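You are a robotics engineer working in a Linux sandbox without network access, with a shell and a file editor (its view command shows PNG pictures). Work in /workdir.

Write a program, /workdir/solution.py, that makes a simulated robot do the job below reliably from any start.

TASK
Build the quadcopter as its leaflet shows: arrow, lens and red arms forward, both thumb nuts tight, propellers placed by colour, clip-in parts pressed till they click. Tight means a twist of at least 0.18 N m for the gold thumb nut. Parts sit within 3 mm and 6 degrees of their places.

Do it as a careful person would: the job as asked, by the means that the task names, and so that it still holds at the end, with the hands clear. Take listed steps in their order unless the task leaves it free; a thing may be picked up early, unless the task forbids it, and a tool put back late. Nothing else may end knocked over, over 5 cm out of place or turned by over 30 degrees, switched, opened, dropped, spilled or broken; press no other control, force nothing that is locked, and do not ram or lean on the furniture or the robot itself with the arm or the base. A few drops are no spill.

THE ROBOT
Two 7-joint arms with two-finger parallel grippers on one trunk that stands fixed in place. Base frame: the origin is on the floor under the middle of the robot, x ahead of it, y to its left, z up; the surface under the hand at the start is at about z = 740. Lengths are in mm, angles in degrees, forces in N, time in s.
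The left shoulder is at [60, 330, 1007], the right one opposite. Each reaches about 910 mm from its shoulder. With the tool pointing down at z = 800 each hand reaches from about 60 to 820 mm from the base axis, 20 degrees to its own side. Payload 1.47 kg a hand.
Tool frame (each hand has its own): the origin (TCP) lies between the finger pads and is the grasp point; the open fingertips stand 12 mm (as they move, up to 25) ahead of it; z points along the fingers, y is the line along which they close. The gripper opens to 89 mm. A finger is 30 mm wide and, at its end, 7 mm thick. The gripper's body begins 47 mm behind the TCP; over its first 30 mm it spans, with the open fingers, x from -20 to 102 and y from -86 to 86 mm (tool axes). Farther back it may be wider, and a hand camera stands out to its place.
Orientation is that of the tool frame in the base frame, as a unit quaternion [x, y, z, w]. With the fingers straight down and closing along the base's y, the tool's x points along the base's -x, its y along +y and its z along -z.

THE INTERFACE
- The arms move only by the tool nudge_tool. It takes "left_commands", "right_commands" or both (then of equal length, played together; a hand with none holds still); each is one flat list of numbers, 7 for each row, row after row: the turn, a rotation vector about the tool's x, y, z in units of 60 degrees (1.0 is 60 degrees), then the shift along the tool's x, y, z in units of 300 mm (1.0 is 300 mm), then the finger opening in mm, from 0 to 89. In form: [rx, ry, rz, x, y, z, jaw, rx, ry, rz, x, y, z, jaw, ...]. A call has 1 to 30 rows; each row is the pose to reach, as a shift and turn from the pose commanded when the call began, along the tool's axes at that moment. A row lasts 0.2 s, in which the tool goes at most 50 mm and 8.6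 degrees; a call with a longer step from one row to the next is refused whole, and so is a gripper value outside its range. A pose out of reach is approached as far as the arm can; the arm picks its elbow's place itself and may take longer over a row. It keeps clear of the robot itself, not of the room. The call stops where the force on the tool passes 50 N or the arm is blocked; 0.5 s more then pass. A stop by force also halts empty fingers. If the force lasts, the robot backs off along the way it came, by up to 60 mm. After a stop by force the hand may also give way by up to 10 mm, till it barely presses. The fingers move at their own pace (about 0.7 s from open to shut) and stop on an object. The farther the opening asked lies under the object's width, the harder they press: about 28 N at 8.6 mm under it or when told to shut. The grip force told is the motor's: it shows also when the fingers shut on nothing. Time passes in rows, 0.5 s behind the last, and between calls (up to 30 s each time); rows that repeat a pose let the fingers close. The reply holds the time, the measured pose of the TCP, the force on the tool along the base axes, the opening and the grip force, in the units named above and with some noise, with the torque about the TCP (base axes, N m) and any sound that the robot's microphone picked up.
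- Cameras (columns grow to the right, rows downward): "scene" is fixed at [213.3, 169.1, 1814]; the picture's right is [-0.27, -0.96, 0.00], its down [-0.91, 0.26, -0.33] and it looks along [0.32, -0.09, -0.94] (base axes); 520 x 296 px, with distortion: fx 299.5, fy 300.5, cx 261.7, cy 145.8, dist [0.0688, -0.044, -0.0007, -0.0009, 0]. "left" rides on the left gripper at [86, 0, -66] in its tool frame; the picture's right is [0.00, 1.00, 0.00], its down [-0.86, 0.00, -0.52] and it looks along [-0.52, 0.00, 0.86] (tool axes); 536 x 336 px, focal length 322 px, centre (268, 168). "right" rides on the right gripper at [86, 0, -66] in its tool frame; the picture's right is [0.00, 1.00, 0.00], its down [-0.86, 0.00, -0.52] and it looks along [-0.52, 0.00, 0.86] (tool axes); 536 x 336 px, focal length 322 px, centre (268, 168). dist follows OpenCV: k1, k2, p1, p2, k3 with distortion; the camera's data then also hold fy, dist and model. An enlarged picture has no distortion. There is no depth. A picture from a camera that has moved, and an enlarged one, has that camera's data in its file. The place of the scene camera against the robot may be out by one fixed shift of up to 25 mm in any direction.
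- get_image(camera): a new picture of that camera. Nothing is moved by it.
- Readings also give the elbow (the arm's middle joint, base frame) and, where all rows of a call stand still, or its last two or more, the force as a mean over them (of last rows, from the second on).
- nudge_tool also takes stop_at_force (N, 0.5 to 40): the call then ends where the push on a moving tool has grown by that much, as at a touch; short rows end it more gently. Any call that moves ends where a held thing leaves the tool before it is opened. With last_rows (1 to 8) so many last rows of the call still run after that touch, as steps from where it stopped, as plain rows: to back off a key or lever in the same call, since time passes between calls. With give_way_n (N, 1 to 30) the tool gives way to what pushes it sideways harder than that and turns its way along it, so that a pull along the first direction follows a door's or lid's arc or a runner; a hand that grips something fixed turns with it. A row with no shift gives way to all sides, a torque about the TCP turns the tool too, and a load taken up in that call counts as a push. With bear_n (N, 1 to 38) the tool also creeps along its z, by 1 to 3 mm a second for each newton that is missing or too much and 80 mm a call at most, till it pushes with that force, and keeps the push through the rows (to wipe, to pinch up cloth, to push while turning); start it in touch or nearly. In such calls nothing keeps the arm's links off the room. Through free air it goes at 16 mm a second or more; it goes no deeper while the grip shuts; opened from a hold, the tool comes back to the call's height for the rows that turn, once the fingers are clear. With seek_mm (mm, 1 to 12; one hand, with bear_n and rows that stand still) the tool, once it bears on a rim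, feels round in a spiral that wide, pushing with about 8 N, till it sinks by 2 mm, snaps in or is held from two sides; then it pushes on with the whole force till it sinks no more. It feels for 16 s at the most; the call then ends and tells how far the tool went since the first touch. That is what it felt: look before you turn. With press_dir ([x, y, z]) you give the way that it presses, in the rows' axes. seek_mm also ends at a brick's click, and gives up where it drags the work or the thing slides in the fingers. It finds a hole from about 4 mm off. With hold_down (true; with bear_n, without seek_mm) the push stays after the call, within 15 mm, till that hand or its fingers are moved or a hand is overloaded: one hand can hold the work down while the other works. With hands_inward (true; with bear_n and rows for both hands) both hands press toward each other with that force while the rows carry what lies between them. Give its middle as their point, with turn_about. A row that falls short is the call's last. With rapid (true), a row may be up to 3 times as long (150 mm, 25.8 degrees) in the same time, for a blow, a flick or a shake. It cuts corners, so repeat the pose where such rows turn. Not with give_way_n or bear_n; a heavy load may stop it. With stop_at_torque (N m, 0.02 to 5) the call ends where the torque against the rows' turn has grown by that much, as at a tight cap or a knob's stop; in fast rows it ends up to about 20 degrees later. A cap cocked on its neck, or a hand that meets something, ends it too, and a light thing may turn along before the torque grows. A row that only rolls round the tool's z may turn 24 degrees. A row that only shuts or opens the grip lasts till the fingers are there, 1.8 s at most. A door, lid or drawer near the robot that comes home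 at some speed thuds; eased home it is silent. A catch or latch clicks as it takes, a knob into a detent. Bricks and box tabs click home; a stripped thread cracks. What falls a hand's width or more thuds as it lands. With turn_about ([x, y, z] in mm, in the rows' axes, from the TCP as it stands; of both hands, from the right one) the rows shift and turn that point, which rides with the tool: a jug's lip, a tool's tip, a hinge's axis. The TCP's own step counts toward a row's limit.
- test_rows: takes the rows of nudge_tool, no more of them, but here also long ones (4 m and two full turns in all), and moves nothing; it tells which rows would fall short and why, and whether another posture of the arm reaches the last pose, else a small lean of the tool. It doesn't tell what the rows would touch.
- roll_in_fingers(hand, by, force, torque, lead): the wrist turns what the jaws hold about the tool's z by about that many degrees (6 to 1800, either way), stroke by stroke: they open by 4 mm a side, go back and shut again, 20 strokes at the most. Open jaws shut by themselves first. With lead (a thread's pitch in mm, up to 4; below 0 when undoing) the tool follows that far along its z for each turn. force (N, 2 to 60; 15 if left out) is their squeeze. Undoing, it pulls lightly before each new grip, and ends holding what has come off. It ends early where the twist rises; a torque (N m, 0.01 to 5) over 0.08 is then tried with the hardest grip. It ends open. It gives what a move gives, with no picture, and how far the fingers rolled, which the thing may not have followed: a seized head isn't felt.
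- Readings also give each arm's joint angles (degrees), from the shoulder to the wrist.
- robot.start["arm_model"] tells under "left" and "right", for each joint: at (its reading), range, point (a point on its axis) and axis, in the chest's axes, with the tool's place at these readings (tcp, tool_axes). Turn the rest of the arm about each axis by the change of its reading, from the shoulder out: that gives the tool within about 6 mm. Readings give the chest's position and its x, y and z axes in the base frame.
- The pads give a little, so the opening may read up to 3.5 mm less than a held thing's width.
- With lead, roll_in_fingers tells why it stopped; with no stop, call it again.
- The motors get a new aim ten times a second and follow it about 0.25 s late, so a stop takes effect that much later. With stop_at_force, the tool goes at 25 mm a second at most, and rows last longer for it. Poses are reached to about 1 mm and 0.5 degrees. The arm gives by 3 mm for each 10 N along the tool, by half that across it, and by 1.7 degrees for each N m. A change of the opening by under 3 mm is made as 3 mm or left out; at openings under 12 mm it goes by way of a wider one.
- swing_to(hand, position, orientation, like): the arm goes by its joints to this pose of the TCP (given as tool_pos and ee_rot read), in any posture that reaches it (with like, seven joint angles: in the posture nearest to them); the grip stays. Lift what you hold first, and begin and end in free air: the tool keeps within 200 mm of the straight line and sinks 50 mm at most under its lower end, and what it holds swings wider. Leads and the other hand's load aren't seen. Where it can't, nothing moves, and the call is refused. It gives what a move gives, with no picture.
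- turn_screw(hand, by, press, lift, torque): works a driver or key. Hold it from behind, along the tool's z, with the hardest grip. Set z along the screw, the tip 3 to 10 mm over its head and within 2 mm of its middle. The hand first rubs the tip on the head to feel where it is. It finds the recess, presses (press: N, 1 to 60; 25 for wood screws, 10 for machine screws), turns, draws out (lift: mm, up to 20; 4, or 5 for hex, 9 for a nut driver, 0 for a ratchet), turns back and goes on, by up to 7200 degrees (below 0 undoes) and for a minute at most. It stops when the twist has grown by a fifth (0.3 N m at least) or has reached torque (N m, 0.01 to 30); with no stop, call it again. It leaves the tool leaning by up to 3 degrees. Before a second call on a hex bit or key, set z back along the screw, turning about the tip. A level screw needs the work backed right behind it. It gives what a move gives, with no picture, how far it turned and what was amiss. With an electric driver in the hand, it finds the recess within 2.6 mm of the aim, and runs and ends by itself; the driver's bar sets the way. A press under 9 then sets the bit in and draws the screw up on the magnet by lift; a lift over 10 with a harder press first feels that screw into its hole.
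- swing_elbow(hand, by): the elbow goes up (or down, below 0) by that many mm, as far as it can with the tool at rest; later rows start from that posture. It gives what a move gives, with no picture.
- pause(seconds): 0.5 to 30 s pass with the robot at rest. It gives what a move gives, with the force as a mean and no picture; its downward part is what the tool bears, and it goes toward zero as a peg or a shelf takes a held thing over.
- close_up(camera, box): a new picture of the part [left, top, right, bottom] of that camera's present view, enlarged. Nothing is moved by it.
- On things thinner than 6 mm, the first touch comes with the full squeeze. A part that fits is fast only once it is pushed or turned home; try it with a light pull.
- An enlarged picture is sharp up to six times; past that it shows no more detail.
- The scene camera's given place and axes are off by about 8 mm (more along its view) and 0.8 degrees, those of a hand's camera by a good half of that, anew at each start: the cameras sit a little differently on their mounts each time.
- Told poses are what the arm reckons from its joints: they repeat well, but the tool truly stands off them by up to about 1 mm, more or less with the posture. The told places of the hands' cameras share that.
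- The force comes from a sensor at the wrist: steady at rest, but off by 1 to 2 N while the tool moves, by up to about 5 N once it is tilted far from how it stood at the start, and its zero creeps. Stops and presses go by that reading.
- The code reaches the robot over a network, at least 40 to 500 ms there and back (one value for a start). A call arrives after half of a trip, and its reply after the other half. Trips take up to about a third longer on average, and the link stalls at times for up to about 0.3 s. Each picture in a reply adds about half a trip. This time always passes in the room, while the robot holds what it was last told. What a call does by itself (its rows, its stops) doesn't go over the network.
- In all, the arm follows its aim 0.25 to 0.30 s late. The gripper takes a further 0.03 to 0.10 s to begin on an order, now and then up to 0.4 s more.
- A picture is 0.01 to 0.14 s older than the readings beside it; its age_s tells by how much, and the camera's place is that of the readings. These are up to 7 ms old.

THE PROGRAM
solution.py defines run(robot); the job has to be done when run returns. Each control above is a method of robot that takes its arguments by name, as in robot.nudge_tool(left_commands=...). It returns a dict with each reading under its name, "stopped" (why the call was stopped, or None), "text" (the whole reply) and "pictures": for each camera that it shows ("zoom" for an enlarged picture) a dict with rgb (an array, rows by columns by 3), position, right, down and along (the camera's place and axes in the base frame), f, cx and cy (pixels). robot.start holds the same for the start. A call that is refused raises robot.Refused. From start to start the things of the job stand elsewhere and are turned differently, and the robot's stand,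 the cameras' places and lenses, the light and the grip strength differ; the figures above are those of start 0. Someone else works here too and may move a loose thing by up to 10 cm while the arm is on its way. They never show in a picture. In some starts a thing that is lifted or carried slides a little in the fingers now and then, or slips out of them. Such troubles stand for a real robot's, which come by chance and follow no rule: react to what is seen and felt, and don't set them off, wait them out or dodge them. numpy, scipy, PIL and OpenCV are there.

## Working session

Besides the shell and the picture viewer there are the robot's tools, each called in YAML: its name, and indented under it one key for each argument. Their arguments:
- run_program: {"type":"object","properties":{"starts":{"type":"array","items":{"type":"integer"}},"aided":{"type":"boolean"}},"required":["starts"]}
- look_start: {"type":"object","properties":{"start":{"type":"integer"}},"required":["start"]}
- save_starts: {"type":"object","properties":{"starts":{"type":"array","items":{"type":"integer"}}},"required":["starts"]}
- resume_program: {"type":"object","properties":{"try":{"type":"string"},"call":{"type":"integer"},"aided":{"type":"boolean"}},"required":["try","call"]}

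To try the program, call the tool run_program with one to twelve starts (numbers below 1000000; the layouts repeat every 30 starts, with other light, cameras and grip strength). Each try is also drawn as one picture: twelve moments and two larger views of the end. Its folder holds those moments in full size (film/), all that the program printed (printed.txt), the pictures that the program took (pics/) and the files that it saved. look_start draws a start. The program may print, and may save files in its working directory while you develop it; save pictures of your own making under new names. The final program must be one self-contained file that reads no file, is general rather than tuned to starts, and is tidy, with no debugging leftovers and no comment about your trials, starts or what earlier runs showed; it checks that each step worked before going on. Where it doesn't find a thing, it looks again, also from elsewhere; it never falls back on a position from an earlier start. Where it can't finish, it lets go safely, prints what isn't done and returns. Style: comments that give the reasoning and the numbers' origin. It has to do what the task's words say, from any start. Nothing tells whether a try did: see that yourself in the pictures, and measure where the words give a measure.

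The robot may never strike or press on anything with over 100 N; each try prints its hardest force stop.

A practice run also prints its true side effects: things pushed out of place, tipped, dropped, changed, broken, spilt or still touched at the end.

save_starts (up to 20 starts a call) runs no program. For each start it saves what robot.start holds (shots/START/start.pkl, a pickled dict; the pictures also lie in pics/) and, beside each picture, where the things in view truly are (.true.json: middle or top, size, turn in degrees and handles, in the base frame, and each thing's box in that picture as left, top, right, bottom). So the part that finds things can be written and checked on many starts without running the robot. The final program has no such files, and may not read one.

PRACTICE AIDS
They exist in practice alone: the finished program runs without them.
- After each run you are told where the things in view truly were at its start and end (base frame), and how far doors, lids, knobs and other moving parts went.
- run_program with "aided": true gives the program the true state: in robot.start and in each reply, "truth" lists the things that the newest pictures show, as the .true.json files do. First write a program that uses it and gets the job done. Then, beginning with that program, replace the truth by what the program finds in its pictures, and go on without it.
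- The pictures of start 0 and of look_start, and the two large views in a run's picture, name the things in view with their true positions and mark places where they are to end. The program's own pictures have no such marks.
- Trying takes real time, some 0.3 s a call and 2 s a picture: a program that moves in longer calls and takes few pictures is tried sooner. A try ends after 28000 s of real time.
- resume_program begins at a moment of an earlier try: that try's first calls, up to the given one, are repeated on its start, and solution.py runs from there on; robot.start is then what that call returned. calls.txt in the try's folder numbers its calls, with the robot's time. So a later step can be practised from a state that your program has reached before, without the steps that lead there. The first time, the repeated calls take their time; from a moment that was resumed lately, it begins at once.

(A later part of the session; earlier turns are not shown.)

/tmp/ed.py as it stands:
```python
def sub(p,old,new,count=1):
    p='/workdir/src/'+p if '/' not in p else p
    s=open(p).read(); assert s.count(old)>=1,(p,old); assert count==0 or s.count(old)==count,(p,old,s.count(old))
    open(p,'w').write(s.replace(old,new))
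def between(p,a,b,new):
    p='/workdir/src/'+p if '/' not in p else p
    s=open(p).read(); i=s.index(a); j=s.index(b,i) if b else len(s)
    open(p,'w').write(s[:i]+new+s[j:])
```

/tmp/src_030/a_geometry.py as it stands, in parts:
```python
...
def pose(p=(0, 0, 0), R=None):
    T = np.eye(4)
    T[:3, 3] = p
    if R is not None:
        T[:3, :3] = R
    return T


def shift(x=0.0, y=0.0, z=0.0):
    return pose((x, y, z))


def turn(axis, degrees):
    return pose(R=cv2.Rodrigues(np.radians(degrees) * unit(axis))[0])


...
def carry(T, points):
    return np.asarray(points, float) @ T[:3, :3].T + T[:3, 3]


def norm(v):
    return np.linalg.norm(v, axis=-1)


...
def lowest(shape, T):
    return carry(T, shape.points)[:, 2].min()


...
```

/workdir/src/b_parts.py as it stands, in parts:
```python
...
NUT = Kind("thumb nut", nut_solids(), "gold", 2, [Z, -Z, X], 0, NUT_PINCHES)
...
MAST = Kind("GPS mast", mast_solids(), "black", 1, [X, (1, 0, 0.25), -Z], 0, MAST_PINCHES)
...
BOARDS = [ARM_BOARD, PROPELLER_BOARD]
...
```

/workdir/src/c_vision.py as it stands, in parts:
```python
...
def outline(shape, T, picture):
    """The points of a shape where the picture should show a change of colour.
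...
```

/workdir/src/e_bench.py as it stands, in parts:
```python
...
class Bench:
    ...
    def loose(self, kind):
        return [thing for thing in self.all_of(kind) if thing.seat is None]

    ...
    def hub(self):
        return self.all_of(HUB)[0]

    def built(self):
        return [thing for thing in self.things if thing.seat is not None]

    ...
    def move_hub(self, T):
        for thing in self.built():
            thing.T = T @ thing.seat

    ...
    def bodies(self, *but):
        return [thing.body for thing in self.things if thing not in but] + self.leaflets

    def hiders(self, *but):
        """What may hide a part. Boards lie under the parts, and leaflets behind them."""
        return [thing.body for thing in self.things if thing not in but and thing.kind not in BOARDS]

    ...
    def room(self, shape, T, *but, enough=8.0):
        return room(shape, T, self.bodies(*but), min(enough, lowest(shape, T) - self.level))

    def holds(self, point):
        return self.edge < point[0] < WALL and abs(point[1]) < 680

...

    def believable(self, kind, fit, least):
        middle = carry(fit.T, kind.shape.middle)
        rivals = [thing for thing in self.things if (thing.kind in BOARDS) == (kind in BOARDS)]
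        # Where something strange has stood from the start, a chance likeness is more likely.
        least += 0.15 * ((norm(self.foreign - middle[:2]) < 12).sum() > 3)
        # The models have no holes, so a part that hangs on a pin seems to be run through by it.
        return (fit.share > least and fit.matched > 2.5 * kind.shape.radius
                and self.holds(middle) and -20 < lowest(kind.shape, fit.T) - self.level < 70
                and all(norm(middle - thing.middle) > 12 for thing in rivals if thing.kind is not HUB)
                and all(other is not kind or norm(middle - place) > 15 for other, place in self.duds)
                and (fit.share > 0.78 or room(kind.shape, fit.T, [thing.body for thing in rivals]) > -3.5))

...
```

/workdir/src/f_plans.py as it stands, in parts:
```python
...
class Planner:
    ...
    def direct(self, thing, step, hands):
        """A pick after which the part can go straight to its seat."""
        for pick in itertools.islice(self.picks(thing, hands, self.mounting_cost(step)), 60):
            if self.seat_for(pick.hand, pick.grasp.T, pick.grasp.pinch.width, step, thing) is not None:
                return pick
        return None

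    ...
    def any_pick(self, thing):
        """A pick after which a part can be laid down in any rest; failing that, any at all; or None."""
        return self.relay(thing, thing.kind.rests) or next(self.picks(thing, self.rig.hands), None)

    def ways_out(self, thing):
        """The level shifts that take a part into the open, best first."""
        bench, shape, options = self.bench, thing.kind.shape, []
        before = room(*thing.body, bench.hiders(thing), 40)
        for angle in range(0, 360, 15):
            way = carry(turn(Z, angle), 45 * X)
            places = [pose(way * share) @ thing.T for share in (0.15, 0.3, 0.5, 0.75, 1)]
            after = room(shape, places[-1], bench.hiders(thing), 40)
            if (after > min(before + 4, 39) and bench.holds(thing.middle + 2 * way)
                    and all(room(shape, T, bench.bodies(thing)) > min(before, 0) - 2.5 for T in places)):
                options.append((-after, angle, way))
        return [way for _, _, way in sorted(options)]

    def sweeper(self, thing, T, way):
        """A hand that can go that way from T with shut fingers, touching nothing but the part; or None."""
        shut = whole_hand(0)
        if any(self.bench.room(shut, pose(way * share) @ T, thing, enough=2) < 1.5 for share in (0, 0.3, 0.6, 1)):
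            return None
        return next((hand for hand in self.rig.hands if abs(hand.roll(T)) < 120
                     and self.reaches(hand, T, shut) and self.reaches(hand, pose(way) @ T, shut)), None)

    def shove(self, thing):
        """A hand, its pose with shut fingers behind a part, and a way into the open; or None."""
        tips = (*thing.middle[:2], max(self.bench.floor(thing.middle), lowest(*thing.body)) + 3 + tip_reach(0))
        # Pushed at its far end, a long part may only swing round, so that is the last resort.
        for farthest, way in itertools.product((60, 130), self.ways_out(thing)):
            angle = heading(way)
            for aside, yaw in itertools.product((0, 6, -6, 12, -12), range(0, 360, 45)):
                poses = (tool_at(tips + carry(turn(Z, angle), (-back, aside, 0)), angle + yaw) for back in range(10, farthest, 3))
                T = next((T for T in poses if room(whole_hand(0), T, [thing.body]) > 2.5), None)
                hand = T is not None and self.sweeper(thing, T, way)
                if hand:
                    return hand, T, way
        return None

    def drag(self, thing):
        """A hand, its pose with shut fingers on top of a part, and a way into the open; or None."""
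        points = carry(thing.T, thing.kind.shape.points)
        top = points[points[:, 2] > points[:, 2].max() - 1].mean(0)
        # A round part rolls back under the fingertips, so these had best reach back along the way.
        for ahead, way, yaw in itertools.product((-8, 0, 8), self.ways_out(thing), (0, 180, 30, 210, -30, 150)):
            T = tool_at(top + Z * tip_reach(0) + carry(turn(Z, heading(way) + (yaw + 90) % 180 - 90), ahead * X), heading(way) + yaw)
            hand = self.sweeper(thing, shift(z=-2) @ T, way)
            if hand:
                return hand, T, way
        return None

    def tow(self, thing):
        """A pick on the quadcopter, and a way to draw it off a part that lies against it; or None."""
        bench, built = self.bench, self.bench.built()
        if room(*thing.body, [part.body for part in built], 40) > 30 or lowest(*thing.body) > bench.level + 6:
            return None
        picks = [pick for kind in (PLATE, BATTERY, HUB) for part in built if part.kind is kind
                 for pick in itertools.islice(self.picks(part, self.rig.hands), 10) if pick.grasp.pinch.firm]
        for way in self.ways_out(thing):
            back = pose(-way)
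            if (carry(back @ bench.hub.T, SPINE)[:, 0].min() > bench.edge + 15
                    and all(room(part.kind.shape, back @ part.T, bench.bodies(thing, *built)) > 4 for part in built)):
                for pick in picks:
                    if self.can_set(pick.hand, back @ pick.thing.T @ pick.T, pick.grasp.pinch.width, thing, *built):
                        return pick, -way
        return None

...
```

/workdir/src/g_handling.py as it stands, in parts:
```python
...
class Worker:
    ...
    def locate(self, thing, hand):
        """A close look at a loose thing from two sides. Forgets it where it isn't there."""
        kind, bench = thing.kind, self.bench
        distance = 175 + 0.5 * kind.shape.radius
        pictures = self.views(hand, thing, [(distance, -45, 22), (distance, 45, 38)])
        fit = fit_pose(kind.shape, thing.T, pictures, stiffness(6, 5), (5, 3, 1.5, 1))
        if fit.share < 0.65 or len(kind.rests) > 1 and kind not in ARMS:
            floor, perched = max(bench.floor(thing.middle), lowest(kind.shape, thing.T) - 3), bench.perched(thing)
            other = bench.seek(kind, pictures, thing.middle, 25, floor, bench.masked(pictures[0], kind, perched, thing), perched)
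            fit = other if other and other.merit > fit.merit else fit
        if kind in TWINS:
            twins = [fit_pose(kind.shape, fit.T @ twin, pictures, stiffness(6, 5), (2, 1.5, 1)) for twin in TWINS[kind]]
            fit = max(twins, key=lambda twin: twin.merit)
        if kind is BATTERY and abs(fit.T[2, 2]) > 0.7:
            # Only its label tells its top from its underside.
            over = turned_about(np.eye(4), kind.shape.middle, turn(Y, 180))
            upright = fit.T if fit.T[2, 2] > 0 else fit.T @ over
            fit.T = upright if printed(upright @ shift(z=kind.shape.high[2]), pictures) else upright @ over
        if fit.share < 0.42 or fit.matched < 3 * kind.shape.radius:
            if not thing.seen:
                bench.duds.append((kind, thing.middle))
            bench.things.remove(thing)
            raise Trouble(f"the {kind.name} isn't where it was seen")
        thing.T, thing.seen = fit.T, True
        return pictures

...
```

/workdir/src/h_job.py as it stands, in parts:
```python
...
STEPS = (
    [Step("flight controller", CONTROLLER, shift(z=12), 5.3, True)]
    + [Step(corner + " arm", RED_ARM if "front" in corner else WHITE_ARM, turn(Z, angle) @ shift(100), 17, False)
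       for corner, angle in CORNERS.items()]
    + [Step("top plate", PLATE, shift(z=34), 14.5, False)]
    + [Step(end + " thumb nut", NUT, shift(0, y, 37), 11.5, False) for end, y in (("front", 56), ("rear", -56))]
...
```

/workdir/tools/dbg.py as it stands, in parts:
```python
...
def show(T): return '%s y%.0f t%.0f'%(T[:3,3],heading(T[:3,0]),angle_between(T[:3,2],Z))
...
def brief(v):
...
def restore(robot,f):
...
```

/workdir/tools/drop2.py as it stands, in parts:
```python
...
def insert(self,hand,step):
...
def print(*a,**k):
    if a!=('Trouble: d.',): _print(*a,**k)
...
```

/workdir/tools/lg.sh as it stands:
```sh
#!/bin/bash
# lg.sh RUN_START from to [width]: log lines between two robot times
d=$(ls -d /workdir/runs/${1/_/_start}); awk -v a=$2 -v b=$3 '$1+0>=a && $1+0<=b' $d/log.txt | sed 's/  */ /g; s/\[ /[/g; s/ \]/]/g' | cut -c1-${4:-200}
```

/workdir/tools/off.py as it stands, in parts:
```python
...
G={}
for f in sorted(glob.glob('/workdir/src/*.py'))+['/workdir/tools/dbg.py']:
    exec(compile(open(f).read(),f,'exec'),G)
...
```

```bash
cd /workdir; for d in runs/0{2[0-9],3[0-2]}_start*; do [ -f $d/log.txt ] && grep " stock " $d/log.txt | grep -o "GPS mast \[[^]]*\][0-9.]*" | head -1 | sed 's/.*\]//' | tr '\n' ' '; done; echo; for d in runs/03[0-2]_start*; do grep -A3 "locate(GPS mast" $d/log.txt | grep -A2 -E " fit GPS mast \[[0-9, ]*\] 0\.[0-5]" | cut -c1-150 | sed "s/^/${d#runs/} /"; done; sed -n '/^def recognise/,/^def calibrate/p' src/c_vision.py
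```

```text
0.98 0.90 0.87 1.00 1.00 0.87 0.77 0.91 1.00 0.92 0.99 0.92 0.97 0.88 1.00 0.91 0.90 0.91 0.84 0.95 0.80 1.00 0.94 0.91 0.98 0.95 0.90 1.00 1.00 1.00 0.95 0.99 1.00 0.66 0.83 0.95 1.00 0.93 0.91 0.97 0.57 0.96 0.90 0.89 1.00 0.93 0.73 0.87 1.00 0.99 1.00 1.00 0.85 0.93 0.76 0.93 
030_start193  922   fit GPS mast [100, 101] 0.39/182 d[ 5.  -5.2  1. ] r[-1.4 -1.   0.4] 
030_start193  922   recognise GPS mast ('0.92/435', '[ 371.3 -402.1  763. ] y-166 t90')
030_start193  922  take(Pick(left w44 mid[ 0.   0.  76.3] lean53 inpart38 roll-15 spare8 cost3.1), [2]) #414
030_start199  884   fit GPS mast [85, 86] 0.09/38 d[-5.1 -4.7 -4.2] r[-0.4 -0.5 -0.2] 
030_start199  884   recognise GPS mast ('0.25/107', '[ 733.7 -639.2  762.1] y159 t83')
030_start199  884   TROUBLE the GPS mast isn't where it was seen in locate 
031_start203 1555   fit GPS mast [293, 294] 0.34/161 d[-1.  -3.7 -1.1] r[-1.4  1.2 -3.9] 
031_start203 1555   recognise GPS mast ('0.89/411', '[ 346.9 -219.2  744.5] y147 t76')
031_start203 1555  take(Pick(right w44 mid[ 0.   0.  76.3] lean53 inpart23 roll138 spare8 cost2.9), [2]) #967
031_start206 1838   fit GPS mast [267, 268] 0.58/281 d[ 1.1 -3.  -2.8] r[-0.3 -0.5  0.3] 
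031_start206 1838   recognise GPS mast ('0.84/407', '[ 908.3 -294.7  761.6] y3 t89')
031_start206 1838  relay(GPS mast@[ 908.3 -294.7  761.6] y-76 t89) -> Pick(right w8 mid[ 0.  0. 40.] lean33 inpart75 roll-89 spare8 cost3.0) 
031_start206 --
031_start206 1957   fit GPS mast [281, 282] 0.08/40 d[-0.2 -0.9 -2.6] r[ 1.1  2.7 -0.6] 
031_start206 1957   recognise GPS mast None
031_start206 1957   TROUBLE the GPS mast isn't where it was seen in locate 
032_start216 1065   fit GPS mast [102, 103] 0.40/192 d[ 4.9  2.8 -2.4] r[ 0.4 -0.1  1.8] 
032_start216 1065   recognise GPS mast ('0.87/414', '[ 350.  -380.1  762.5] y19 t90')
032_start216 1065  take(Pick(left w44 mid[ 0.   0.  76.3] lean53 inpart38 roll-11 spare8 cost3.1), [2]) #444
def recognise(kind, pictures, spot, radius, floor, rests, hidden=None):
    """The best fit of a kind near a spot, or None.

    The first picture is the one searched. hidden gives for each colour the pixels that don't count.
    """
    hidden = hidden or dict.fromkeys(kind.shape.colours, cover(pictures[0], pictures[0].hands, 10))
    tries = match_coarse(kind, pictures[0], spot, radius, floor, hidden, rests)
    best, taken = None, []
    for score, T, rest in tries:
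        if score < 0.55 * tries[0][0] or score < 20 or len(taken) >= 7:
            break
        alike = [other for other, number in taken if number == rest]
        if len(alike) >= 2 or any(gap(T, other)[1] < 40 for other in alike):
            continue
        taken.append((T, rest))
        fit = fit_pose(kind.shape, T, pictures[:1], loose_prior(T, 6, 8, 3), (6, 4, 2))
        if fit.share > 0.25:
            fit = fit_pose(kind.shape, fit.T, pictures, loose_prior(T, 8, 8, 6), (7, 4, 2, 1))
        # An unusual rest has to fit clearly better than the usual one.
        fit.merit *= 0.95 if rest else 1
        if best is None or fit.merit > best.merit:
            best = fit
    return best


def patches(mask):
    """The pixels of each connected patch of a mask, as rows of (column, row)."""
    count, labels, stats, _ = cv2.connectedComponentsWithStats(mask)
    return [np.argwhere(labels == i)[:, ::-1] for i in range(1, count) if stats[i, cv2.CC_STAT_AREA] > 15]


def spots_of(kind, picture, hidden, floor):
    """Places on the bench where the picture shows a patch of a kind's key colours."""
    mm = (picture.camera[2, 3] - floor) / picture.f
    spots = []
    for key in kind.keys:
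        mask = ((picture.likeness("blot" if key == "black" else key) > 0.5) & (hidden[key] == 0)).astype(np.uint8)
        for pixels in patches(cv2.morphologyEx(mask, cv2.MORPH_CLOSE, np.ones((int(4 / mm) + 1,) * 2, np.uint8))):
            # At least a hundredth of the square round a board, at most what three of the parts could cover.
            if max(40, 0.04 * kind.shape.radius ** 2 * (kind in BOARDS)) < len(pixels) * mm ** 2 < 3 * kind.shape.radius ** 2:
                spots.append(picture.on_level(pixels.mean(0), floor + 15))
    return spots


def printed(centre, pictures):
    """Whether there is print on the 22 by 44 mm round a pose's origin; the battery's covers a sixth of that."""
    x, y = np.meshgrid(np.arange(-11, 11, 0.5), np.arange(-22, 22, 0.5))
    faces = [sample(picture.hsv[2], picture.project(carry(centre, np.dstack([x, y, 0 * x])))[0]) for picture in pictures]
    return any((face < 0.85 * cv2.blur(face, (15, 15))).mean() > 0.05 for face in faces)


def bench_grey(pictures):
    """The colour of the bare bench, which fills most of any picture from above."""
    rgb = np.vstack([picture.raw[::4, ::4].reshape(-1, 3) for picture in pictures]).astype(float)
    return np.median(rgb[(np.ptp(rgb, axis=1) < 0.25 * rgb.max(1)) & (rgb.max(1) > 70)], axis=0)
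```

```bash
cd /workdir; bash tools/lg.sh 030_199 870 1080 150 | grep -E "GPS|TROUBLE" | sed 's/stock.*GPS mast/stock .. GPS mast/' | head -30; grep " stock " runs/030_start199/log.txt | grep -o "GPS mast \[[^]]*\][0-9.]*"; cat runs/030_start199/printed.txt | head; python3 tools/vf.py 030_199 85:GPS 86:GPS -s 1.0
```

```text
 884 fit GPS mast [85, 86] 0.09/38 d[-5.1 -4.7 -4.2] r[-0.4 -0.5 -0.2] 
 884 recognise GPS mast ('0.25/107', '[733.7 -639.2 762.1] y159 t83')
 884 TROUBLE the GPS mast isn't where it was seen in locate 
 908 mount(GPS mast) #372
 908 locate(GPS mast@[900.7 -397.1 741.2] y25 t79, right) #372
 919 fit GPS mast [93, 94] 0.85/412 d[2.7 0. 2.9] r[-1. 3.7 -4.2] 
 919 recognise GPS mast ('0.86/415', '[898.6 -398.1 744.3] y11 t75')
 927 fit GPS mast [95] 0.95/188 d[-0.3 0.1 -0.2] r[0.2 0.3 -0.1] 
 927 fit GPS mast [93, 94, 95] 0.87/603 d[0.3 -0.1 0.1] r[-0.1 -0.2 -0.9] 
 935 fit GPS mast [96] 0.79/145 d[-0.2 -0.9 -0.5] r[-0.5 0.3 -0.] 
 935 insert(right, GPS mast) #386
 943 fit GPS mast [97] 0.82/101 d[1.1 0.3 -0.4] r[0.2 -0.8 0.] 
GPS mast [ 815. -631.  761.]0.57
GPS mast [ 815. -631.  761.]0.57
GPS mast [ 863. -415.  749.]0.88
240 Trouble: the white arm no longer lies as it did.
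884 Trouble: the GPS mast isn't where it was seen.
1226 The quadcopter is built.
```

View /workdir/view/m.png

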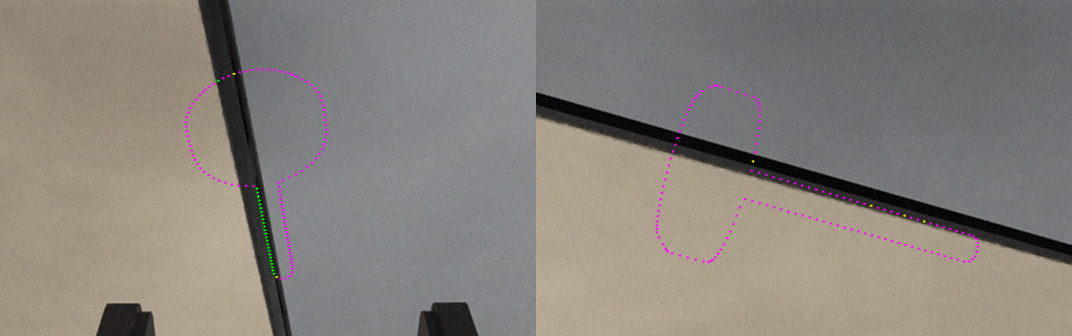

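```bash
cd /workdir; cat > /tmp/e1.py <<'E'
import sys; sys.path.insert(0,'/workdir/tools')
from ed import *
sub('e_bench.py','''    def believable(self, kind, fit, least):
        middle = carry(fit.T, kind.shape.middle)
        rivals = [thing for thing in self.things if (thing.kind in BOARDS) == (kind in BOARDS)]
''','''    def mere_edge(self, kind, fit):
        """Whether a supposed mast may be a black edge of the furniture: that fits its rod, over half of its outline.

        Against the black quadcopter no more than that may show of the real one.
        """
        return kind is MAST and fit.share < 0.63 and norm(fit.T[:2, 3] - self.hub.T[:2, 3]) > 180

    def believable(self, kind, fit, least):
        middle = carry(fit.T, kind.shape.middle)
        rivals = [thing for thing in self.things if (thing.kind in BOARDS) == (kind in BOARDS)]
''')
sub('e_bench.py','''        return (fit.share > least and fit.matched > 2.5 * kind.shape.radius
''','''        return (fit.share > least and fit.matched > 2.5 * kind.shape.radius and not self.mere_edge(kind, fit)
''')
sub('g_handling.py','''        if fit.share < 0.42 or fit.matched < 3 * kind.shape.radius:
''','''        if fit.share < 0.42 or fit.matched < 3 * kind.shape.radius or bench.mere_edge(kind, fit):
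''')
between('f_plans.py','    def ways_out(self, thing):','    def sweeper(','''    def ways_out(self, thing, obstacles):
        """The level shifts that take a part past these bodies into the open: long ones first, and of those the best."""
        bench, shape, options = self.bench, thing.kind.shape, []
        before = room(*thing.body, bench.hiders(thing), 40)
        for length, angle in itertools.product((45, 25), range(0, 360, 15)):
            way = carry(turn(Z, angle), length * X)
            places = [pose(way * share) @ thing.T for share in (0.15, 0.3, 0.5, 0.75, 1)]
            after = room(shape, places[-1], bench.hiders(thing), 40)
            if (after > min(before + 4, 39) and bench.holds(thing.middle + 2 * way)
                    and all(room(shape, T, obstacles) > min(before, 0) - 2.5 for T in places)):
                options.append((-length, -after, angle, way))
        return [way for *_, way in sorted(options)]

''')
sub('f_plans.py','itertools.product((60, 130), self.ways_out(thing))','itertools.product((60, 130), self.ways_out(thing, self.bench.bodies(thing)))')
sub('f_plans.py','''        # A round part rolls back under the fingertips, so these had best reach back along the way.
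        for ahead, way, yaw in itertools.product((-8, 0, 8), self.ways_out(thing), (0, 180, 30, 210, -30, 150)):''','''        ways = self.ways_out(thing, self.bench.bodies(thing))
        # A round part rolls back under the fingertips, so these had best reach back along the way.
        for ahead, way, yaw in itertools.product((-8, 0, 8), ways, (0, 180, 30, 210, -30, 150)):''')
sub('f_plans.py','''        for way in self.ways_out(thing):
            back''','''        for way in self.ways_out(thing, [part.body for part in built]):
            back''')
E
cat tools/ed.py; python3 /tmp/e1.py; cat > /tmp/t4.py <<'E'
import sys; sys.path.insert(0,'/workdir/tools')
from off import *
import time
for f,K in (('035_start216/s09_1332',MAST),('032_start211/s_look_360',NUT)):
    b=restore(None,'/workdir/runs/%s.pkl'%f)
    t=b.bench.loose(K)[0]; print(show(t.T),lowest(*t.body)-b.bench.level,room(*t.body,b.bench.hiders(t),40),np.round(b.planner.ways_out(t,b.bench.bodies(t))).tolist(),np.round(b.planner.ways_out(t,[p.body for p in b.bench.built()])).tolist())
    for n in('shove','tow','drag'):
        t0=time.time(); r=getattr(b.planner,n)(t); print(n,brief(r),r and r[-1],time.time()-t0)
E
python3 /tmp/t4.py
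```

```text
def sub(p,old,new,count=1):
    p='/workdir/src/'+p if '/' not in p else p
    s=open(p).read(); assert s.count(old)>=1,(p,old); assert count==0 or s.count(old)==count,(p,old,s.count(old))
    open(p,'w').write(s.replace(old,new))
def between(p,a,b,new):
    p='/workdir/src/'+p if '/' not in p else p
    s=open(p).read(); i=s.index(a); j=s.index(b,i) if b else len(s)
    open(p,'w').write(s[:i]+new+s[j:])
[456.7  -3.1 742.9] y-105 t75 0.14357438343120066 -0.16908502578735352 [[6.0, 24.0, 0.0]] [[0.0, 45.0, 0.0], [12.0, 43.0, 0.0], [23.0, 39.0, 0.0], [-12.0, 43.0, 0.0], [0.0, 25.0, 0.0], [-6.0, 24.0, 0.0], [6.0, 24.0, 0.0]]
shove None None 0.9202988147735596
tow (Pick(left w41 mid[0. 0. 9.] lean0 inpart0 roll-30 spare8 cost1.6), ) [ -0. -25.  -0.] 5.533108949661255
drag (left, [473.2  59.5 810.2] y75 t180, ) [ 6.5 24.1  0. ] 0.09245991706848145
[400.1  13.7 758.2] y-22 t109 -0.1761186737035132 0.17929744720458984 [[23.0, 39.0, 0.0], [12.0, 43.0, 0.0], [32.0, 32.0, 0.0], [0.0, 45.0, 0.0], [-12.0, 43.0, 0.0], [39.0, 22.0, 0.0], [18.0, 18.0, 0.0], [22.0, 12.0, 0.0], [13.0, 22.0, 0.0], [6.0, 24.0, 0.0]] [[23.0, 39.0, 0.0], [12.0, 43.0, 0.0], [32.0, 32.0, 0.0], [0.0, 45.0, 0.0], [-12.0, 43.0, 0.0], [39.0, 22.0, 0.0], [18.0, 18.0, 0.0], [22.0, 12.0, 0.0], [13.0, 22.0, 0.0], [6.0, 24.0, 0.0]]
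shove None None 4.467371702194214
tow (Pick(right w41 mid[0. 0. 9.] lean0 inpart0 roll33 spare8 cost1.1), ) [-11.6 -43.5  -0. ] 1.1717171669006348
drag (right, [413.6   1.4 790.5] y105 t180, ) [11.6 43.5  0. ] 0.08735847473144531
```

```bash
cd /workdir; grep -E " (tow|drag|shove)\(.* -> \(" runs/03[3-5]_start*/log.txt | sed 's/  */ /g' | cut -c1-200; cat tools/xr.py; cat >> /tmp/t4.py <<'E'
b=restore(None,'/workdir/runs/035_start216/s09_1332.pkl'); t=b.bench.loose(MAST)[0]
b.bench.move_hub(shift(0,-25)@b.bench.hub.T); print(brief(b.planner.direct(t,STEPS[9],b.rig.hands)),brief(b.planner.any_pick(t)))
E
python3 /tmp/t4.py | tail -1; bash tools/lg.sh 035_215 0 9999 150 | grep -E "DROP|TROUBLE|mount\(|stop" | grep -v "TROUBLE d" | sed -n 18,60p
```

```text
runs/033_start211/log.txt: 736 drag(thumb nut@[399.6 13.7 758.4] y-22 t109) -> (right, [413.1 1.5 790.7] y105 t180, ) 
runs/035_start211/log.txt: 964 tow(thumb nut@[319.7 -25.7 747.4] y43 t75) -> (Pick(right w41 mid[0. 0. 9.] lean0 inpart0 roll34 spare8 cost1.1), ) 2.0s
runs/035_start211/log.txt:1089 tow(thumb nut@[529.3 -3.4 761.4] y178 t179) -> (Pick(right w41 mid[0. 0. 9.] lean0 inpart0 roll37 spare8 cost1.1), ) 1.3s
runs/035_start213/log.txt:1252 tow(thumb nut@[368.3 -33.2 739.6] y-3 t1) -> (Pick(left w41 mid[0. 0. 9.] lean0 inpart0 roll-50 spare8 cost1.2), ) 1.8s
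runs/035_start213/log.txt:2996 shove(GPS mast@[ 704.3 -543.5 739.8] y180 t90) -> (right, [ 614.9 -577.6 767.1] y-15 t180, ) 
runs/035_start213/log.txt:3080 drag(GPS mast@[ 704.1 -543.4 738.1] y0 t89) -> (right, [ 620.2 -543.4 786. ] y0 t180, ) 
runs/035_start213/log.txt:3099 shove(GPS mast@[ 728.6 -542.6 736.5] y-0 t89) -> (right, [ 644.7 -580.5 767.1] y30 t180, ) 
runs/035_start213/log.txt:3382 tow(nose camera@[364.1 82.5 746.3] y-3 t28) -> (Pick(left w41 mid[0. 0. 9.] lean0 inpart0 roll-55 spare8 cost1.6), ) 3.4s
runs/035_start215/log.txt:1198 tow(thumb nut@[410.6 74.1 746.9] y-179 t69) -> (Pick(right w41 mid[0. 0. 9.] lean0 inpart0 roll27 spare8 cost1.1), ) 1.6s
runs/035_start215/log.txt:1596 drag(thumb nut@[321.2 -38.8 775.8] y-5 t2) -> (right, [328.9 -40.2 822.1] y165 t180, ) 
runs/035_start215/log.txt:4051 tow(nose camera@[476. -33. 740.1] y-5 t1) -> (Pick(right w41 mid[0. 0. 9.] lean6 inpart8 roll23 spare8 cost1.2), ) 1.1s
runs/035_start215/log.txt:4227 tow(nose camera@[476.4 7.4 739.9] y-45 t2) -> (Pick(right w41 mid[0. 0. 9.] lean0 inpart0 roll20 spare8 cost1.1), ) 1.5s
runs/035_start216/log.txt:3453 drag(GPS mast@[457. -3. 744.8] y-104 t76) -> (left, [470.3 61.3 811. ] y60 t180, ) 
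def run(robot):
    b=restore(robot,'/workdir/runs/032_start211/s_look_360.pkl')
    b.means=b.means[2:]+b.means[:2]
    def act():
        b.clear(b.bench.hub.T); hand=b.fetch(STEPS[7]); print('fetched')
    b.persist(act,tries=3)
Pick(left w44 mid[ 0.   0.  76.3] lean53 inpart22 roll-110 spare3 cost4.9) Pick(right w8 mid[ 0.  0. 40.] lean0 inpart75 roll21 spare8 cost3.2) skew12
1033 DROP front thumb nut r76 a72 [403.8 65.8 845.2] y59 t179
1061 mount(front thumb nut) #550
1140 #591 nudge_tool stopped in row 2 (right hand): the force on the tool passed its limit at 50 N (the readings are from after the stop) (hand on the
1150 TROUBLE the thumb nut slipped out of the fingers in mount 
1187 mount(front thumb nut) #616
1307 DROP front thumb nut r31 a324 [370.1 -66.7 874.6] y-16 t179
1329 mount(front thumb nut) #678
1348 TROUBLE the fingers didn't close on the thumb nut as they should in grip 
1373 mount(front thumb nut) #703
1396 TROUBLE the fingers didn't close on the thumb nut as they should in grip 
1419 mount(front thumb nut) #728
1516 mount(rear thumb nut) #786
1545 DROP rear thumb nut r31 a192 [320.9 -38.2 854.6] y75 t180
1583 mount(rear thumb nut) #823
1662 TROUBLE the thumb nut no longer lies as it did in grip 
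1689 mount(rear thumb nut) #856
1858 DROP rear thumb nut r69 a42 [414.1 -10.3 879.6] y74 t179
1884 mount(rear thumb nut) #928
1980 DROP rear thumb nut r34 a106 [352. -7.4 881.6] y-60 t179
2014 mount(rear thumb nut) #993
2228 TROUBLE the rear thumb nut didn't go onto its seat in insert 
2264 mount(rear thumb nut) #1156
2430 TROUBLE the rear thumb nut didn't go onto its seat in insert 
2465 mount(rear thumb nut) #1300
2492 TROUBLE the quadcopter isn't where it was in insert 
2527 mount(rear thumb nut) #1336
2553 TROUBLE the quadcopter isn't where it was in insert 
2553 mount(battery) #1352
2586 DROP battery r88 a138 [401. -124.1 859.9] y64 t169
2626 mount(battery) #1390
2650 TROUBLE the fingers didn't close on the battery as they should in grip 
2677 mount(battery) #1415
2704 TROUBLE the fingers didn't close on the battery as they should in grip 
2728 mount(battery) #1440
2749 TROUBLE the fingers didn't close on the battery as they should in grip 
2773 mount(battery) #1465
2889 DROP battery r63 a240 [421. -6.8 881.8] y60 t168
2926 mount(battery) #1540
3019 DROP battery r79 a58 [410.3 10.7 859.6] y75 t179
3043 mount(battery) #1589
3131 TROUBLE something is in the way of the battery in insert 
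3169 mount(battery) #1658
3197 TROUBLE something is in the way of the battery in insert 
```

```bash
cd /workdir; bash tools/lg.sh 035_215 1061 1200 260 | grep -vE "recognise|stock" | head -50; echo ......; bash tools/lg.sh 035_215 1583 1700 170 | grep -vE "recognise|stock" | head -40
```

```text
1061 fit quad [154, 151] 0.71/1149 d[-0.7 0.5 0.1] r[0.3 -0.1 0.8] 
1061 fit orange propeller [156, 153] 0.89/548 d[-0.2 -0. -0.6] r[0.4 1.2 0.] 
1061 fit orange propeller [155] 0.94/232 d[-0.1 0.4 0.3] r[-1.1 -0.5 -0.] 
1061 fit green propeller [154, 153] 0.96/540 d[-0.3 0.6 -1.2] r[-0.6 -2.2 -0.5] 
1061 fit green propeller [156, 154] 0.90/499 d[-1.2 0.1 -0.8] r[0.3 -1. -0.6] 
1061 fit battery [153, 154, 156] 0.70/523 d[-0.1 -0.6 -0.3] r[-0. -0.7 0.] 
1061 fit thumb nut [156, 153] 0.89/189 d[-0.2 0.2 0.2] r[0.1 -0.1 0.3] 
1061 fit nose camera [153, 152] 0.94/179 d[-0.5 -0.6 1.4] r[0.1 1.1 0.3] 
1061 fit GPS mast [155, 154, 156] 0.75/478 d[-0.6 0.6 0.7] r[0.2 0.4 1.1] 
1061 mount(front thumb nut) #550
1061 locate(thumb nut@[435.6 79.6 762.6] y179 t177, right) #550
1068 fit thumb nut [157, 158] 0.83/178 d[-0.1 -0.5 0.4] r[2.1 -1.5 1.] 
1068 any_pick(thumb nut@[435.7 79.1 762.2] y178 t179) -> Pick(left w16 mid[0. 0. 5.5] lean1 inpart180 roll-29 spare8 cost1.7) 
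1068 take(Pick(left w16 mid[0. 0. 5.5] lean1 inpart180 roll-29 spare8 cost1.7), [2]) #554
1068 grip(Pick(left w16 mid[0. 0. 5.5] lean1 inpart180 roll-29 spare8 cost1.7), [2]) #554
1076 fit thumb nut [159] 0.96/71 d[0.7 0.6 -0.4] r[-0.6 -0.4 -0.1] 
1076 fit thumb nut [157, 158, 159] 0.77/221 d[-0.1 -0.2 -0.4] r[1.3 -1.4 -0.3] 
1084 fit thumb nut [160] 0.94/57 d[0.3 0.6 0.7] r[-1.8 1.4 0.4] 
1084 put_down(left, [410. 240. 761.3] y-150 t180) #563
1095 locate(thumb nut@[409.6 240.1 762.1] y-150 t180, left) #568
1102 fit thumb nut [161, 162] 0.89/188 d[-0.3 -0.5 -0.3] r[-0.2 0.7 1.8] 
1102 relay(thumb nut@[410.1 239.9 762.4] y-152 t179) -> None 1.5s
1102 handover -> Pick(left w26 mid[0. 0. 16.9] lean1 inpart180 roll-3 spare8 cost1.8) 1.3s
1102 take(Pick(left w26 mid[0. 0. 16.9] lean1 inpart180 roll-3 spare8 cost1.8), [2]) #573
1102 grip(Pick(left w26 mid[0. 0. 16.9] lean1 inpart180 roll-3 spare8 cost1.8), [2]) #573
1109 fit thumb nut [163] 0.88/94 d[0.2 -0.2 0.3] r[-0.5 0.1 -0.] 
1109 fit thumb nut [161, 162, 163] 0.86/278 d[-0.1 0.1 -0.] r[0.3 -0.4 0.4] 
1118 fit thumb nut [164] 0.96/79 d[0.2 0.2 -0.3] r[-0.2 0.2 0.1] 
1118 hand_over(left, front thumb nut) #581
1118 meeting -> (0.0, , [600. 0. 999.6] y0 t90) 
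1122 fit thumb nut [165] 0.93/77 d[0. -0. 0.1] r[-0.1 0.2 0.1] 
1127 fit thumb nut [166] 0.98/75 d[0.2 -0.9 -0.6] r[0.3 -0. 0.1] 
1140 #591 nudge_tool stopped in row 2 (right hand): the force on the tool passed its limit at 50 N (the readings are from after the stop) (hand on the other arm); the commanded pose is now the measured one F [1.3 0.1 0.7] open 34.7
1143 fit thumb nut [167] 0.18/19 d[-0.6 0.7 1.2] r[0.4 0.4 0.] 
1147 #594 swing_to heard: thud F [0. 0.7 1.2] open 28.8
1150 TROUBLE the thumb nut slipped out of the fingers in mount 
1150 empty_hands() #596
1150 look_again() #596
1177 fit quad [171] 0.76/461 d[0.2 0.1 0.1] r[0.1 -0.2 -0.1] 
1177 fit orange propeller [173, 172] 0.92/477 d[0.3 -1.1 2.4] r[1.7 0.1 -0.1] 
1177 fit orange propeller [172, 171] 0.98/444 d[-1.4 1.1 -1.3] r[1.1 -0.4 0.3] 
1177 fit green propeller [171, 170, 172] 0.94/962 d[-0.7 -0.3 -0.] r[-0.5 -0. 0.] 
1177 fit green propeller [173, 172] 0.94/435 d[-1.7 -1.1 1.9] r[-0.7 -1.2 -0.6] 
1177 fit battery [170, 173] 0.78/432 d[0.3 0.2 -0.1] r[0.3 0.8 0.2] 
1177 fit thumb nut [173, 170] 0.88/186 d[0.2 -0.2 -0.3] r[0.4 0.2 0.4] 
1177 fit nose camera [170, 169, 171] 0.72/280 d[0.1 -0.1 0.7] r[0.4 0. 0.6] 
1177 fit GPS mast [172, 171] 0.88/373 d[-0.1 -0.1 1.4] r[-0. 0.2 1.1] 
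1187 fit quad [174, 175, 176] 0.70/2362 d[0.4 -0.7 -0.] r[0.2 -0.1 -0.4] 
1187 fit thumb nut [174, 175, 176] 0.02/6 d[0.1 -0.3 0.1] r[0.2 0.1 0.] 
1187 mount(front thumb nut) #616
......
1583 fit quad [236, 237, 238] 0.72/2562 d[0.3 -0.4 -0.2] r[0.4 -0.2 -0.1] 
1583 fit thumb nut [236, 237, 238] 0.00/0 d[-0. -0. -0.] r[0. -0. 0.] 
1583 mount(rear thumb nut) #823
1583 locate(thumb nut@[321.8 -38.5 776.5] y-1 t3, right) #823
1596 fit thumb nut [239, 240] 0.70/145 d[-0.4 0.1 -0.7] r[1.9 0.9 1.7] 
1596 any_pick(thumb nut@[321.2 -38.8 775.8] y-5 t2) -> None 17.0s
1596 shove(thumb nut@[321.2 -38.8 775.8] y-5 t2) -> None 2.3s
1596 drag(thumb nut@[321.2 -38.8 775.8] y-5 t2) -> (right, [328.9 -40.2 822.1] y165 t180, ) 
1630 locate(thumb nut@[299.3 -32.7 775.8] y-5 t2, left) #832
1641 fit thumb nut [241, 242] 0.09/18 d[-1.3 1.1 -1.1] r[2.5 -1.3 -0.] 
1641 relay(thumb nut@[308. -34.1 755.2] y-6 t65) -> Pick(right w26 mid[0. 0. 16.9] lean12 inpart52 roll113 spare3 cost5.6) 10.4s
1641 take(Pick(right w26 mid[0. 0. 16.9] lean12 inpart52 roll113 spare3 cost5.6), [2]) #837
1641 grip(Pick(right w26 mid[0. 0. 16.9] lean12 inpart52 roll113 spare3 cost5.6), [2]) #837
1662 fit thumb nut [243] 0.17/17 d[0.9 -0.2 -0.4] r[0.2 0.5 0.] 
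1662 TROUBLE the thumb nut no longer lies as it did in grip 
1662 empty_hands() #841
1664 look_again() #842
1689 fit quad [247, 248] 0.73/1085 d[0.2 1.6 0.2] r[0.2 0. 0.3] 
1689 fit orange propeller [249, 248] 0.93/435 d[0.3 -1.1 2.1] r[0.5 0.5 -0.3] 
1689 fit orange propeller [248, 247] 0.98/663 d[-1. 1.4 -1.3] r[0.6 0. -0.1] 
1689 fit green propeller [247, 246, 248] 0.93/958 d[-0.7 -0.3 0.1] r[-0.4 -0.1 -0.] 
1689 fit green propeller [249, 248] 0.94/450 d[-1.4 -1.1 1.1] r[-0.3 -0.7 -0.8] 
1689 fit battery [246, 249] 0.76/421 d[0.5 0.6 0.3] r[0.2 0.5 0.3] 
1689 fit nose camera [246, 245, 247] 0.69/271 d[0.1 -0.2 1.1] r[-0.3 -0.1 0.4] 
1689 fit GPS mast [248, 247] 0.87/369 d[-0. -0.1 1.4] r[-0. -0.2 0.7] 
1689 mount(rear thumb nut) #856
1689 locate(thumb nut@[308. -34.1 755.2] y-6 t65, right) #856
1697 fit thumb nut [250, 251] 0.32/45 d[2.6 -0.9 0.5] r[-12.4 -6.8 0.9] 
1697 any_pick(thumb nut@[302. -39.4 771.6] y133 t146) -> None 21.0s
1697 shove(thumb nut@[302. -39.4 771.6] y119 t146) -> None 3.6s
1697 tow(thumb nut@[302. -39.4 771.6] y119 t146) -> None 
1697 drag(thumb nut@[302. -39.4 771.6] y119 t146) -> None 
1697 locate(thumb nut@[302. -39.4 771.6] y119 t146, right) #860
```

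```bash
cd /workdir; sed -n 583,598p runs/035_start215/calls.txt | cut -c1-260; python3 tools/vf.py 035_215 165:thumb 166:thumb 167:thumb -s 1.0 -c 3; cat src/d_motion.py | sed -n '/^class Hand/,$p'
```

```text
583 1125.1 s swing_to
584 1126.6 s nudge_tool
585 1127.0 s close_up
586 1129.4 s nudge_tool
587 1135.5 s nudge_tool
588 1136.8 s nudge_tool
589 1138.7 s nudge_tool
590 1139.9 s nudge_tool
591 1143.0 s swing_to
592 1143.3 s close_up
593 1146.7 s swing_to
594 1148.3 s nudge_tool
595 1150.2 s pause
596 1153.7 s swing_to
597 1155.8 s swing_to
598 1156.2 s get_image
class Hand:
    """One arm with its camera, and the latest readings of both."""

    def __init__(self, rig, name):
        self.rig, self.name = rig, name
        start = rig.robot.start
        self.side = 1 if name == "left" else -1
        self.arm = Linkage(start["arm_model"][name], pose(start["chest position"], np.array(start["chest axes"]).T))
        self.shoulder, self.roll = self.arm.shoulder, self.arm.roll
        self.correction, self.grey = np.eye(4), np.full(3, 135.0)
        self.bias = np.zeros(3)
        self.note(start)
        # The readings of the TCP stand off the told place of the camera by a fixed shift.
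        self.bias = np.array(start["pictures"][name]["position"]) - (self.tool @ LENS)[:3, 3]
        self.note(start)
        self.jaw, self.load, self.parked = 89.0, None, False

    def note(self, reply):
        turned = Rotation.from_quat(reply[self.name + "_ee_rot"]).as_matrix()
        self.tool = pose(np.array(reply[self.name + "_tool_pos"]) + self.bias, turned)
        self.force = np.array(reply[self.name + "_ft_force"])
        self.opening = reply[self.name + "_opening"]
        self.joints = np.array(reply[self.name + "_joint angles"])

    def line(self, A, B, mm=48.0, degrees=8.3):
        """Poses from A to B. The wrist rolls the way that doesn't pass its end stop."""
        lean = [twist(swing(-Z, T[:3, 2]))[:3] for T in (A, B)]
        spin = wrap(yaw_of(B) - yaw_of(A))
        if abs(spin) > 25:
            spin = self.roll(B) - self.roll(A) + wrap(self.arm.bearing(B) - self.arm.bearing(A))
        count = int(max(norm(B[:3, 3] - A[:3, 3]) / mm, np.hypot(spin, np.degrees(norm(lean[1] - lean[0]))) / degrees)) + 1
        while True:
            poses = [untwist(np.r_[lean[0] + (lean[1] - lean[0]) * s, A[:3, 3] + (B[:3, 3] - A[:3, 3]) * s])
                     @ turn(Z, yaw_of(A) + spin * s) @ DOWN for s in np.linspace(0, 1, count + 1)]
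            if all(gap(a, b)[1] <= degrees for a, b in zip(poses, poses[1:])):
                return poses[1:]
            count += 1

    def rows(self, poses, jaw=None):
        steps = [twist(inv(self.tool) @ T) for T in poses]
        return [float(x) for v in steps for x in (*np.degrees(v[:3]) / 60, *v[3:] / 300, self.jaw if jaw is None else jaw)]

    def nudge(self, poses, **options):
        return self.rig.call("nudge_tool", **{self.name + "_commands": self.rows(poses)}, **options)

    def follow(self, goals, mm=48.0, **options):
        """Goes through the goals in straight lines; ends early where the robot stops a call."""
        poses = [T for A, B in zip([self.tool] + goals, goals) for T in self.line(A, B, mm)]
        while True:
            # A call's rows are counted from its first pose, so it can't hold half a turn.
            count = next((i for i, T in enumerate(poses[:30]) if gap(self.tool, T)[1] > 165), 30)
            reply, poses = self.nudge(poses[:count], **options), poses[count:]
            if reply["stopped"] or not poses:
                return reply

    def swing_to(self, T, joints):
        quaternion = Rotation.from_matrix(T[:3, :3]).as_quat()
        return self.rig.call("swing_to", hand=self.name, position=(T[:3, 3] - self.bias).tolist(),
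                             orientation=quaternion.tolist(), like=joints.tolist())

    def set_jaw(self, jaw):
        self.jaw = float(np.clip(jaw, 0, 89))
        return self.nudge([self.tool])

    def picture(self, points=None, margin=10):
        """A picture, enlarged round these points if they leave room for that."""
        size = self.rig.size
        box = None
        if points is not None:
            local = carry(inv(self.tool @ LENS @ self.correction), points)
            pixels = local[:, :2] / local[:, 2:] * self.rig.focal[self.name] + size / 2
            pad = margin * self.rig.focal[self.name] / local[:, 2].min()
            low, high = np.maximum(pixels.min(0) - pad, 0), np.minimum(pixels.max(0) + pad, size)
            half = max(((high - low) / size).max(), 1 / 5) * size / 2
            middle = np.clip((low + high) / 2, half, size - half)
            if half[0] < 0.45 * size[0]:
                box = [int(v) for v in (*(middle - half), *(middle + half))]
        if box:
            data = self.rig.call("close_up", camera=self.name, box=box)["pictures"]["zoom"]
        else:
            data = self.rig.call("get_image", camera=self.name)["pictures"][self.name]
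        picture = Picture(data, self.correction, self.grey)
        picture.hands = [(fingers(round(self.opening)), picture.tool)]
        return picture


def viewpoint(target, distance, yaw, pitch):
    """The tool pose whose camera faces the target from that far, pitch degrees off straight down."""
    along = carry(turn(Z, yaw) @ turn(Y, pitch), -Z)
    T = turn(Z, yaw) @ turn(Y, pitch - angle_between(LENS[:3, 2], Z)) @ DOWN
    return pose(np.asarray(target) - along * distance - carry(T, LENS[:3, 3])) @ T


class Rig:
    """The robot with its two hands."""

    def __init__(self, robot):
        self.robot, self.time = robot, 0.0
        self.clicks = 0  # how many clips hold: one snaps as it takes, and pops if it comes out again
        pictures = robot.start["pictures"]
        self.size = np.array(pictures["left"]["rgb"].shape[1::-1])
        self.focal = {name: pictures[name]["f"] for name in ("left", "right")}
        self.hands = self.left, self.right = Hand(self, "left"), Hand(self, "right")

    def other(self, hand):
        return self.right if hand is self.left else self.left

    def call(self, control, **arguments):
        reply = getattr(self.robot, control)(**arguments)
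        for line in reply["text"].splitlines():
            if line.startswith("heard"):
                self.clicks += line.count("snap") - line.count("pop")
        if "left_tool_pos" in reply:
            self.time = reply["time"]
            for hand in self.hands:
                hand.note(reply)
        return reply


def calibrate(pictures, kind, T):
    """Finds how the camera truly sits on its mount from several pictures of one still thing.

    Each picture gives the thing's pose before the camera; only the right correction makes them
    all agree on one pose in the room. Returns the correction, that pose, and how many pictures served.
    """
    correction = np.eye(4)
    mount = stiffness(0.6, (4, 4, 6))  # the stated errors of a hand's camera
    for reaches in ((8, 5, 3, 1.5), (2, 1), (1, 0.7)):
        views = []
        for picture in pictures:
            picture.camera = picture.told @ correction
            fit = fit_pose(kind.shape, T, [picture], stiffness(5, 15), reaches)
            if fit.share < 0.6:
                # Until the correction is known, the thing may show 20 mm from where it is expected.
                found = recognise(kind, [picture], T[:3, 3], 40, TABLE, [Z])
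                found = found and fit_pose(kind.shape, found.T, [picture], stiffness(5, 15), (6, 3, 1.5, 1))
                fit = found if found and found.merit > fit.merit else fit
            if fit.share > 0.35:
                # The arm's own reckoning is off by some 0.4 mm and 0.07 degrees from pose to pose.
                spread = np.linalg.inv(fit.information + stiffness(5, 15)) + np.linalg.inv(stiffness(0.07, 0.4))
                views.append((picture.told, inv(picture.camera) @ fit.T, np.linalg.cholesky(np.linalg.inv(spread)).T))

        def misfit(v):
            moved, place = untwist(v[:6]), T @ untwist(v[6:])
            flat = np.r_[place[:2, 2] / np.radians(0.15), (place[2, 3] - TABLE) / 1.5]
            return np.concatenate([root @ twist(inv(told @ moved @ seen) @ place) for told, seen, root in views]
                                  + [np.sqrt(mount) @ v[:6], flat])

        result = least_squares(misfit, np.r_[twist(correction), np.zeros(6)], loss="soft_l1", f_scale=2, x_scale="jac")
        correction, T = untwist(result.x[:6]), T @ untwist(result.x[6:])
    for picture in pictures:
        picture.camera = picture.told @ correction
    return correction, T, len(views)
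```

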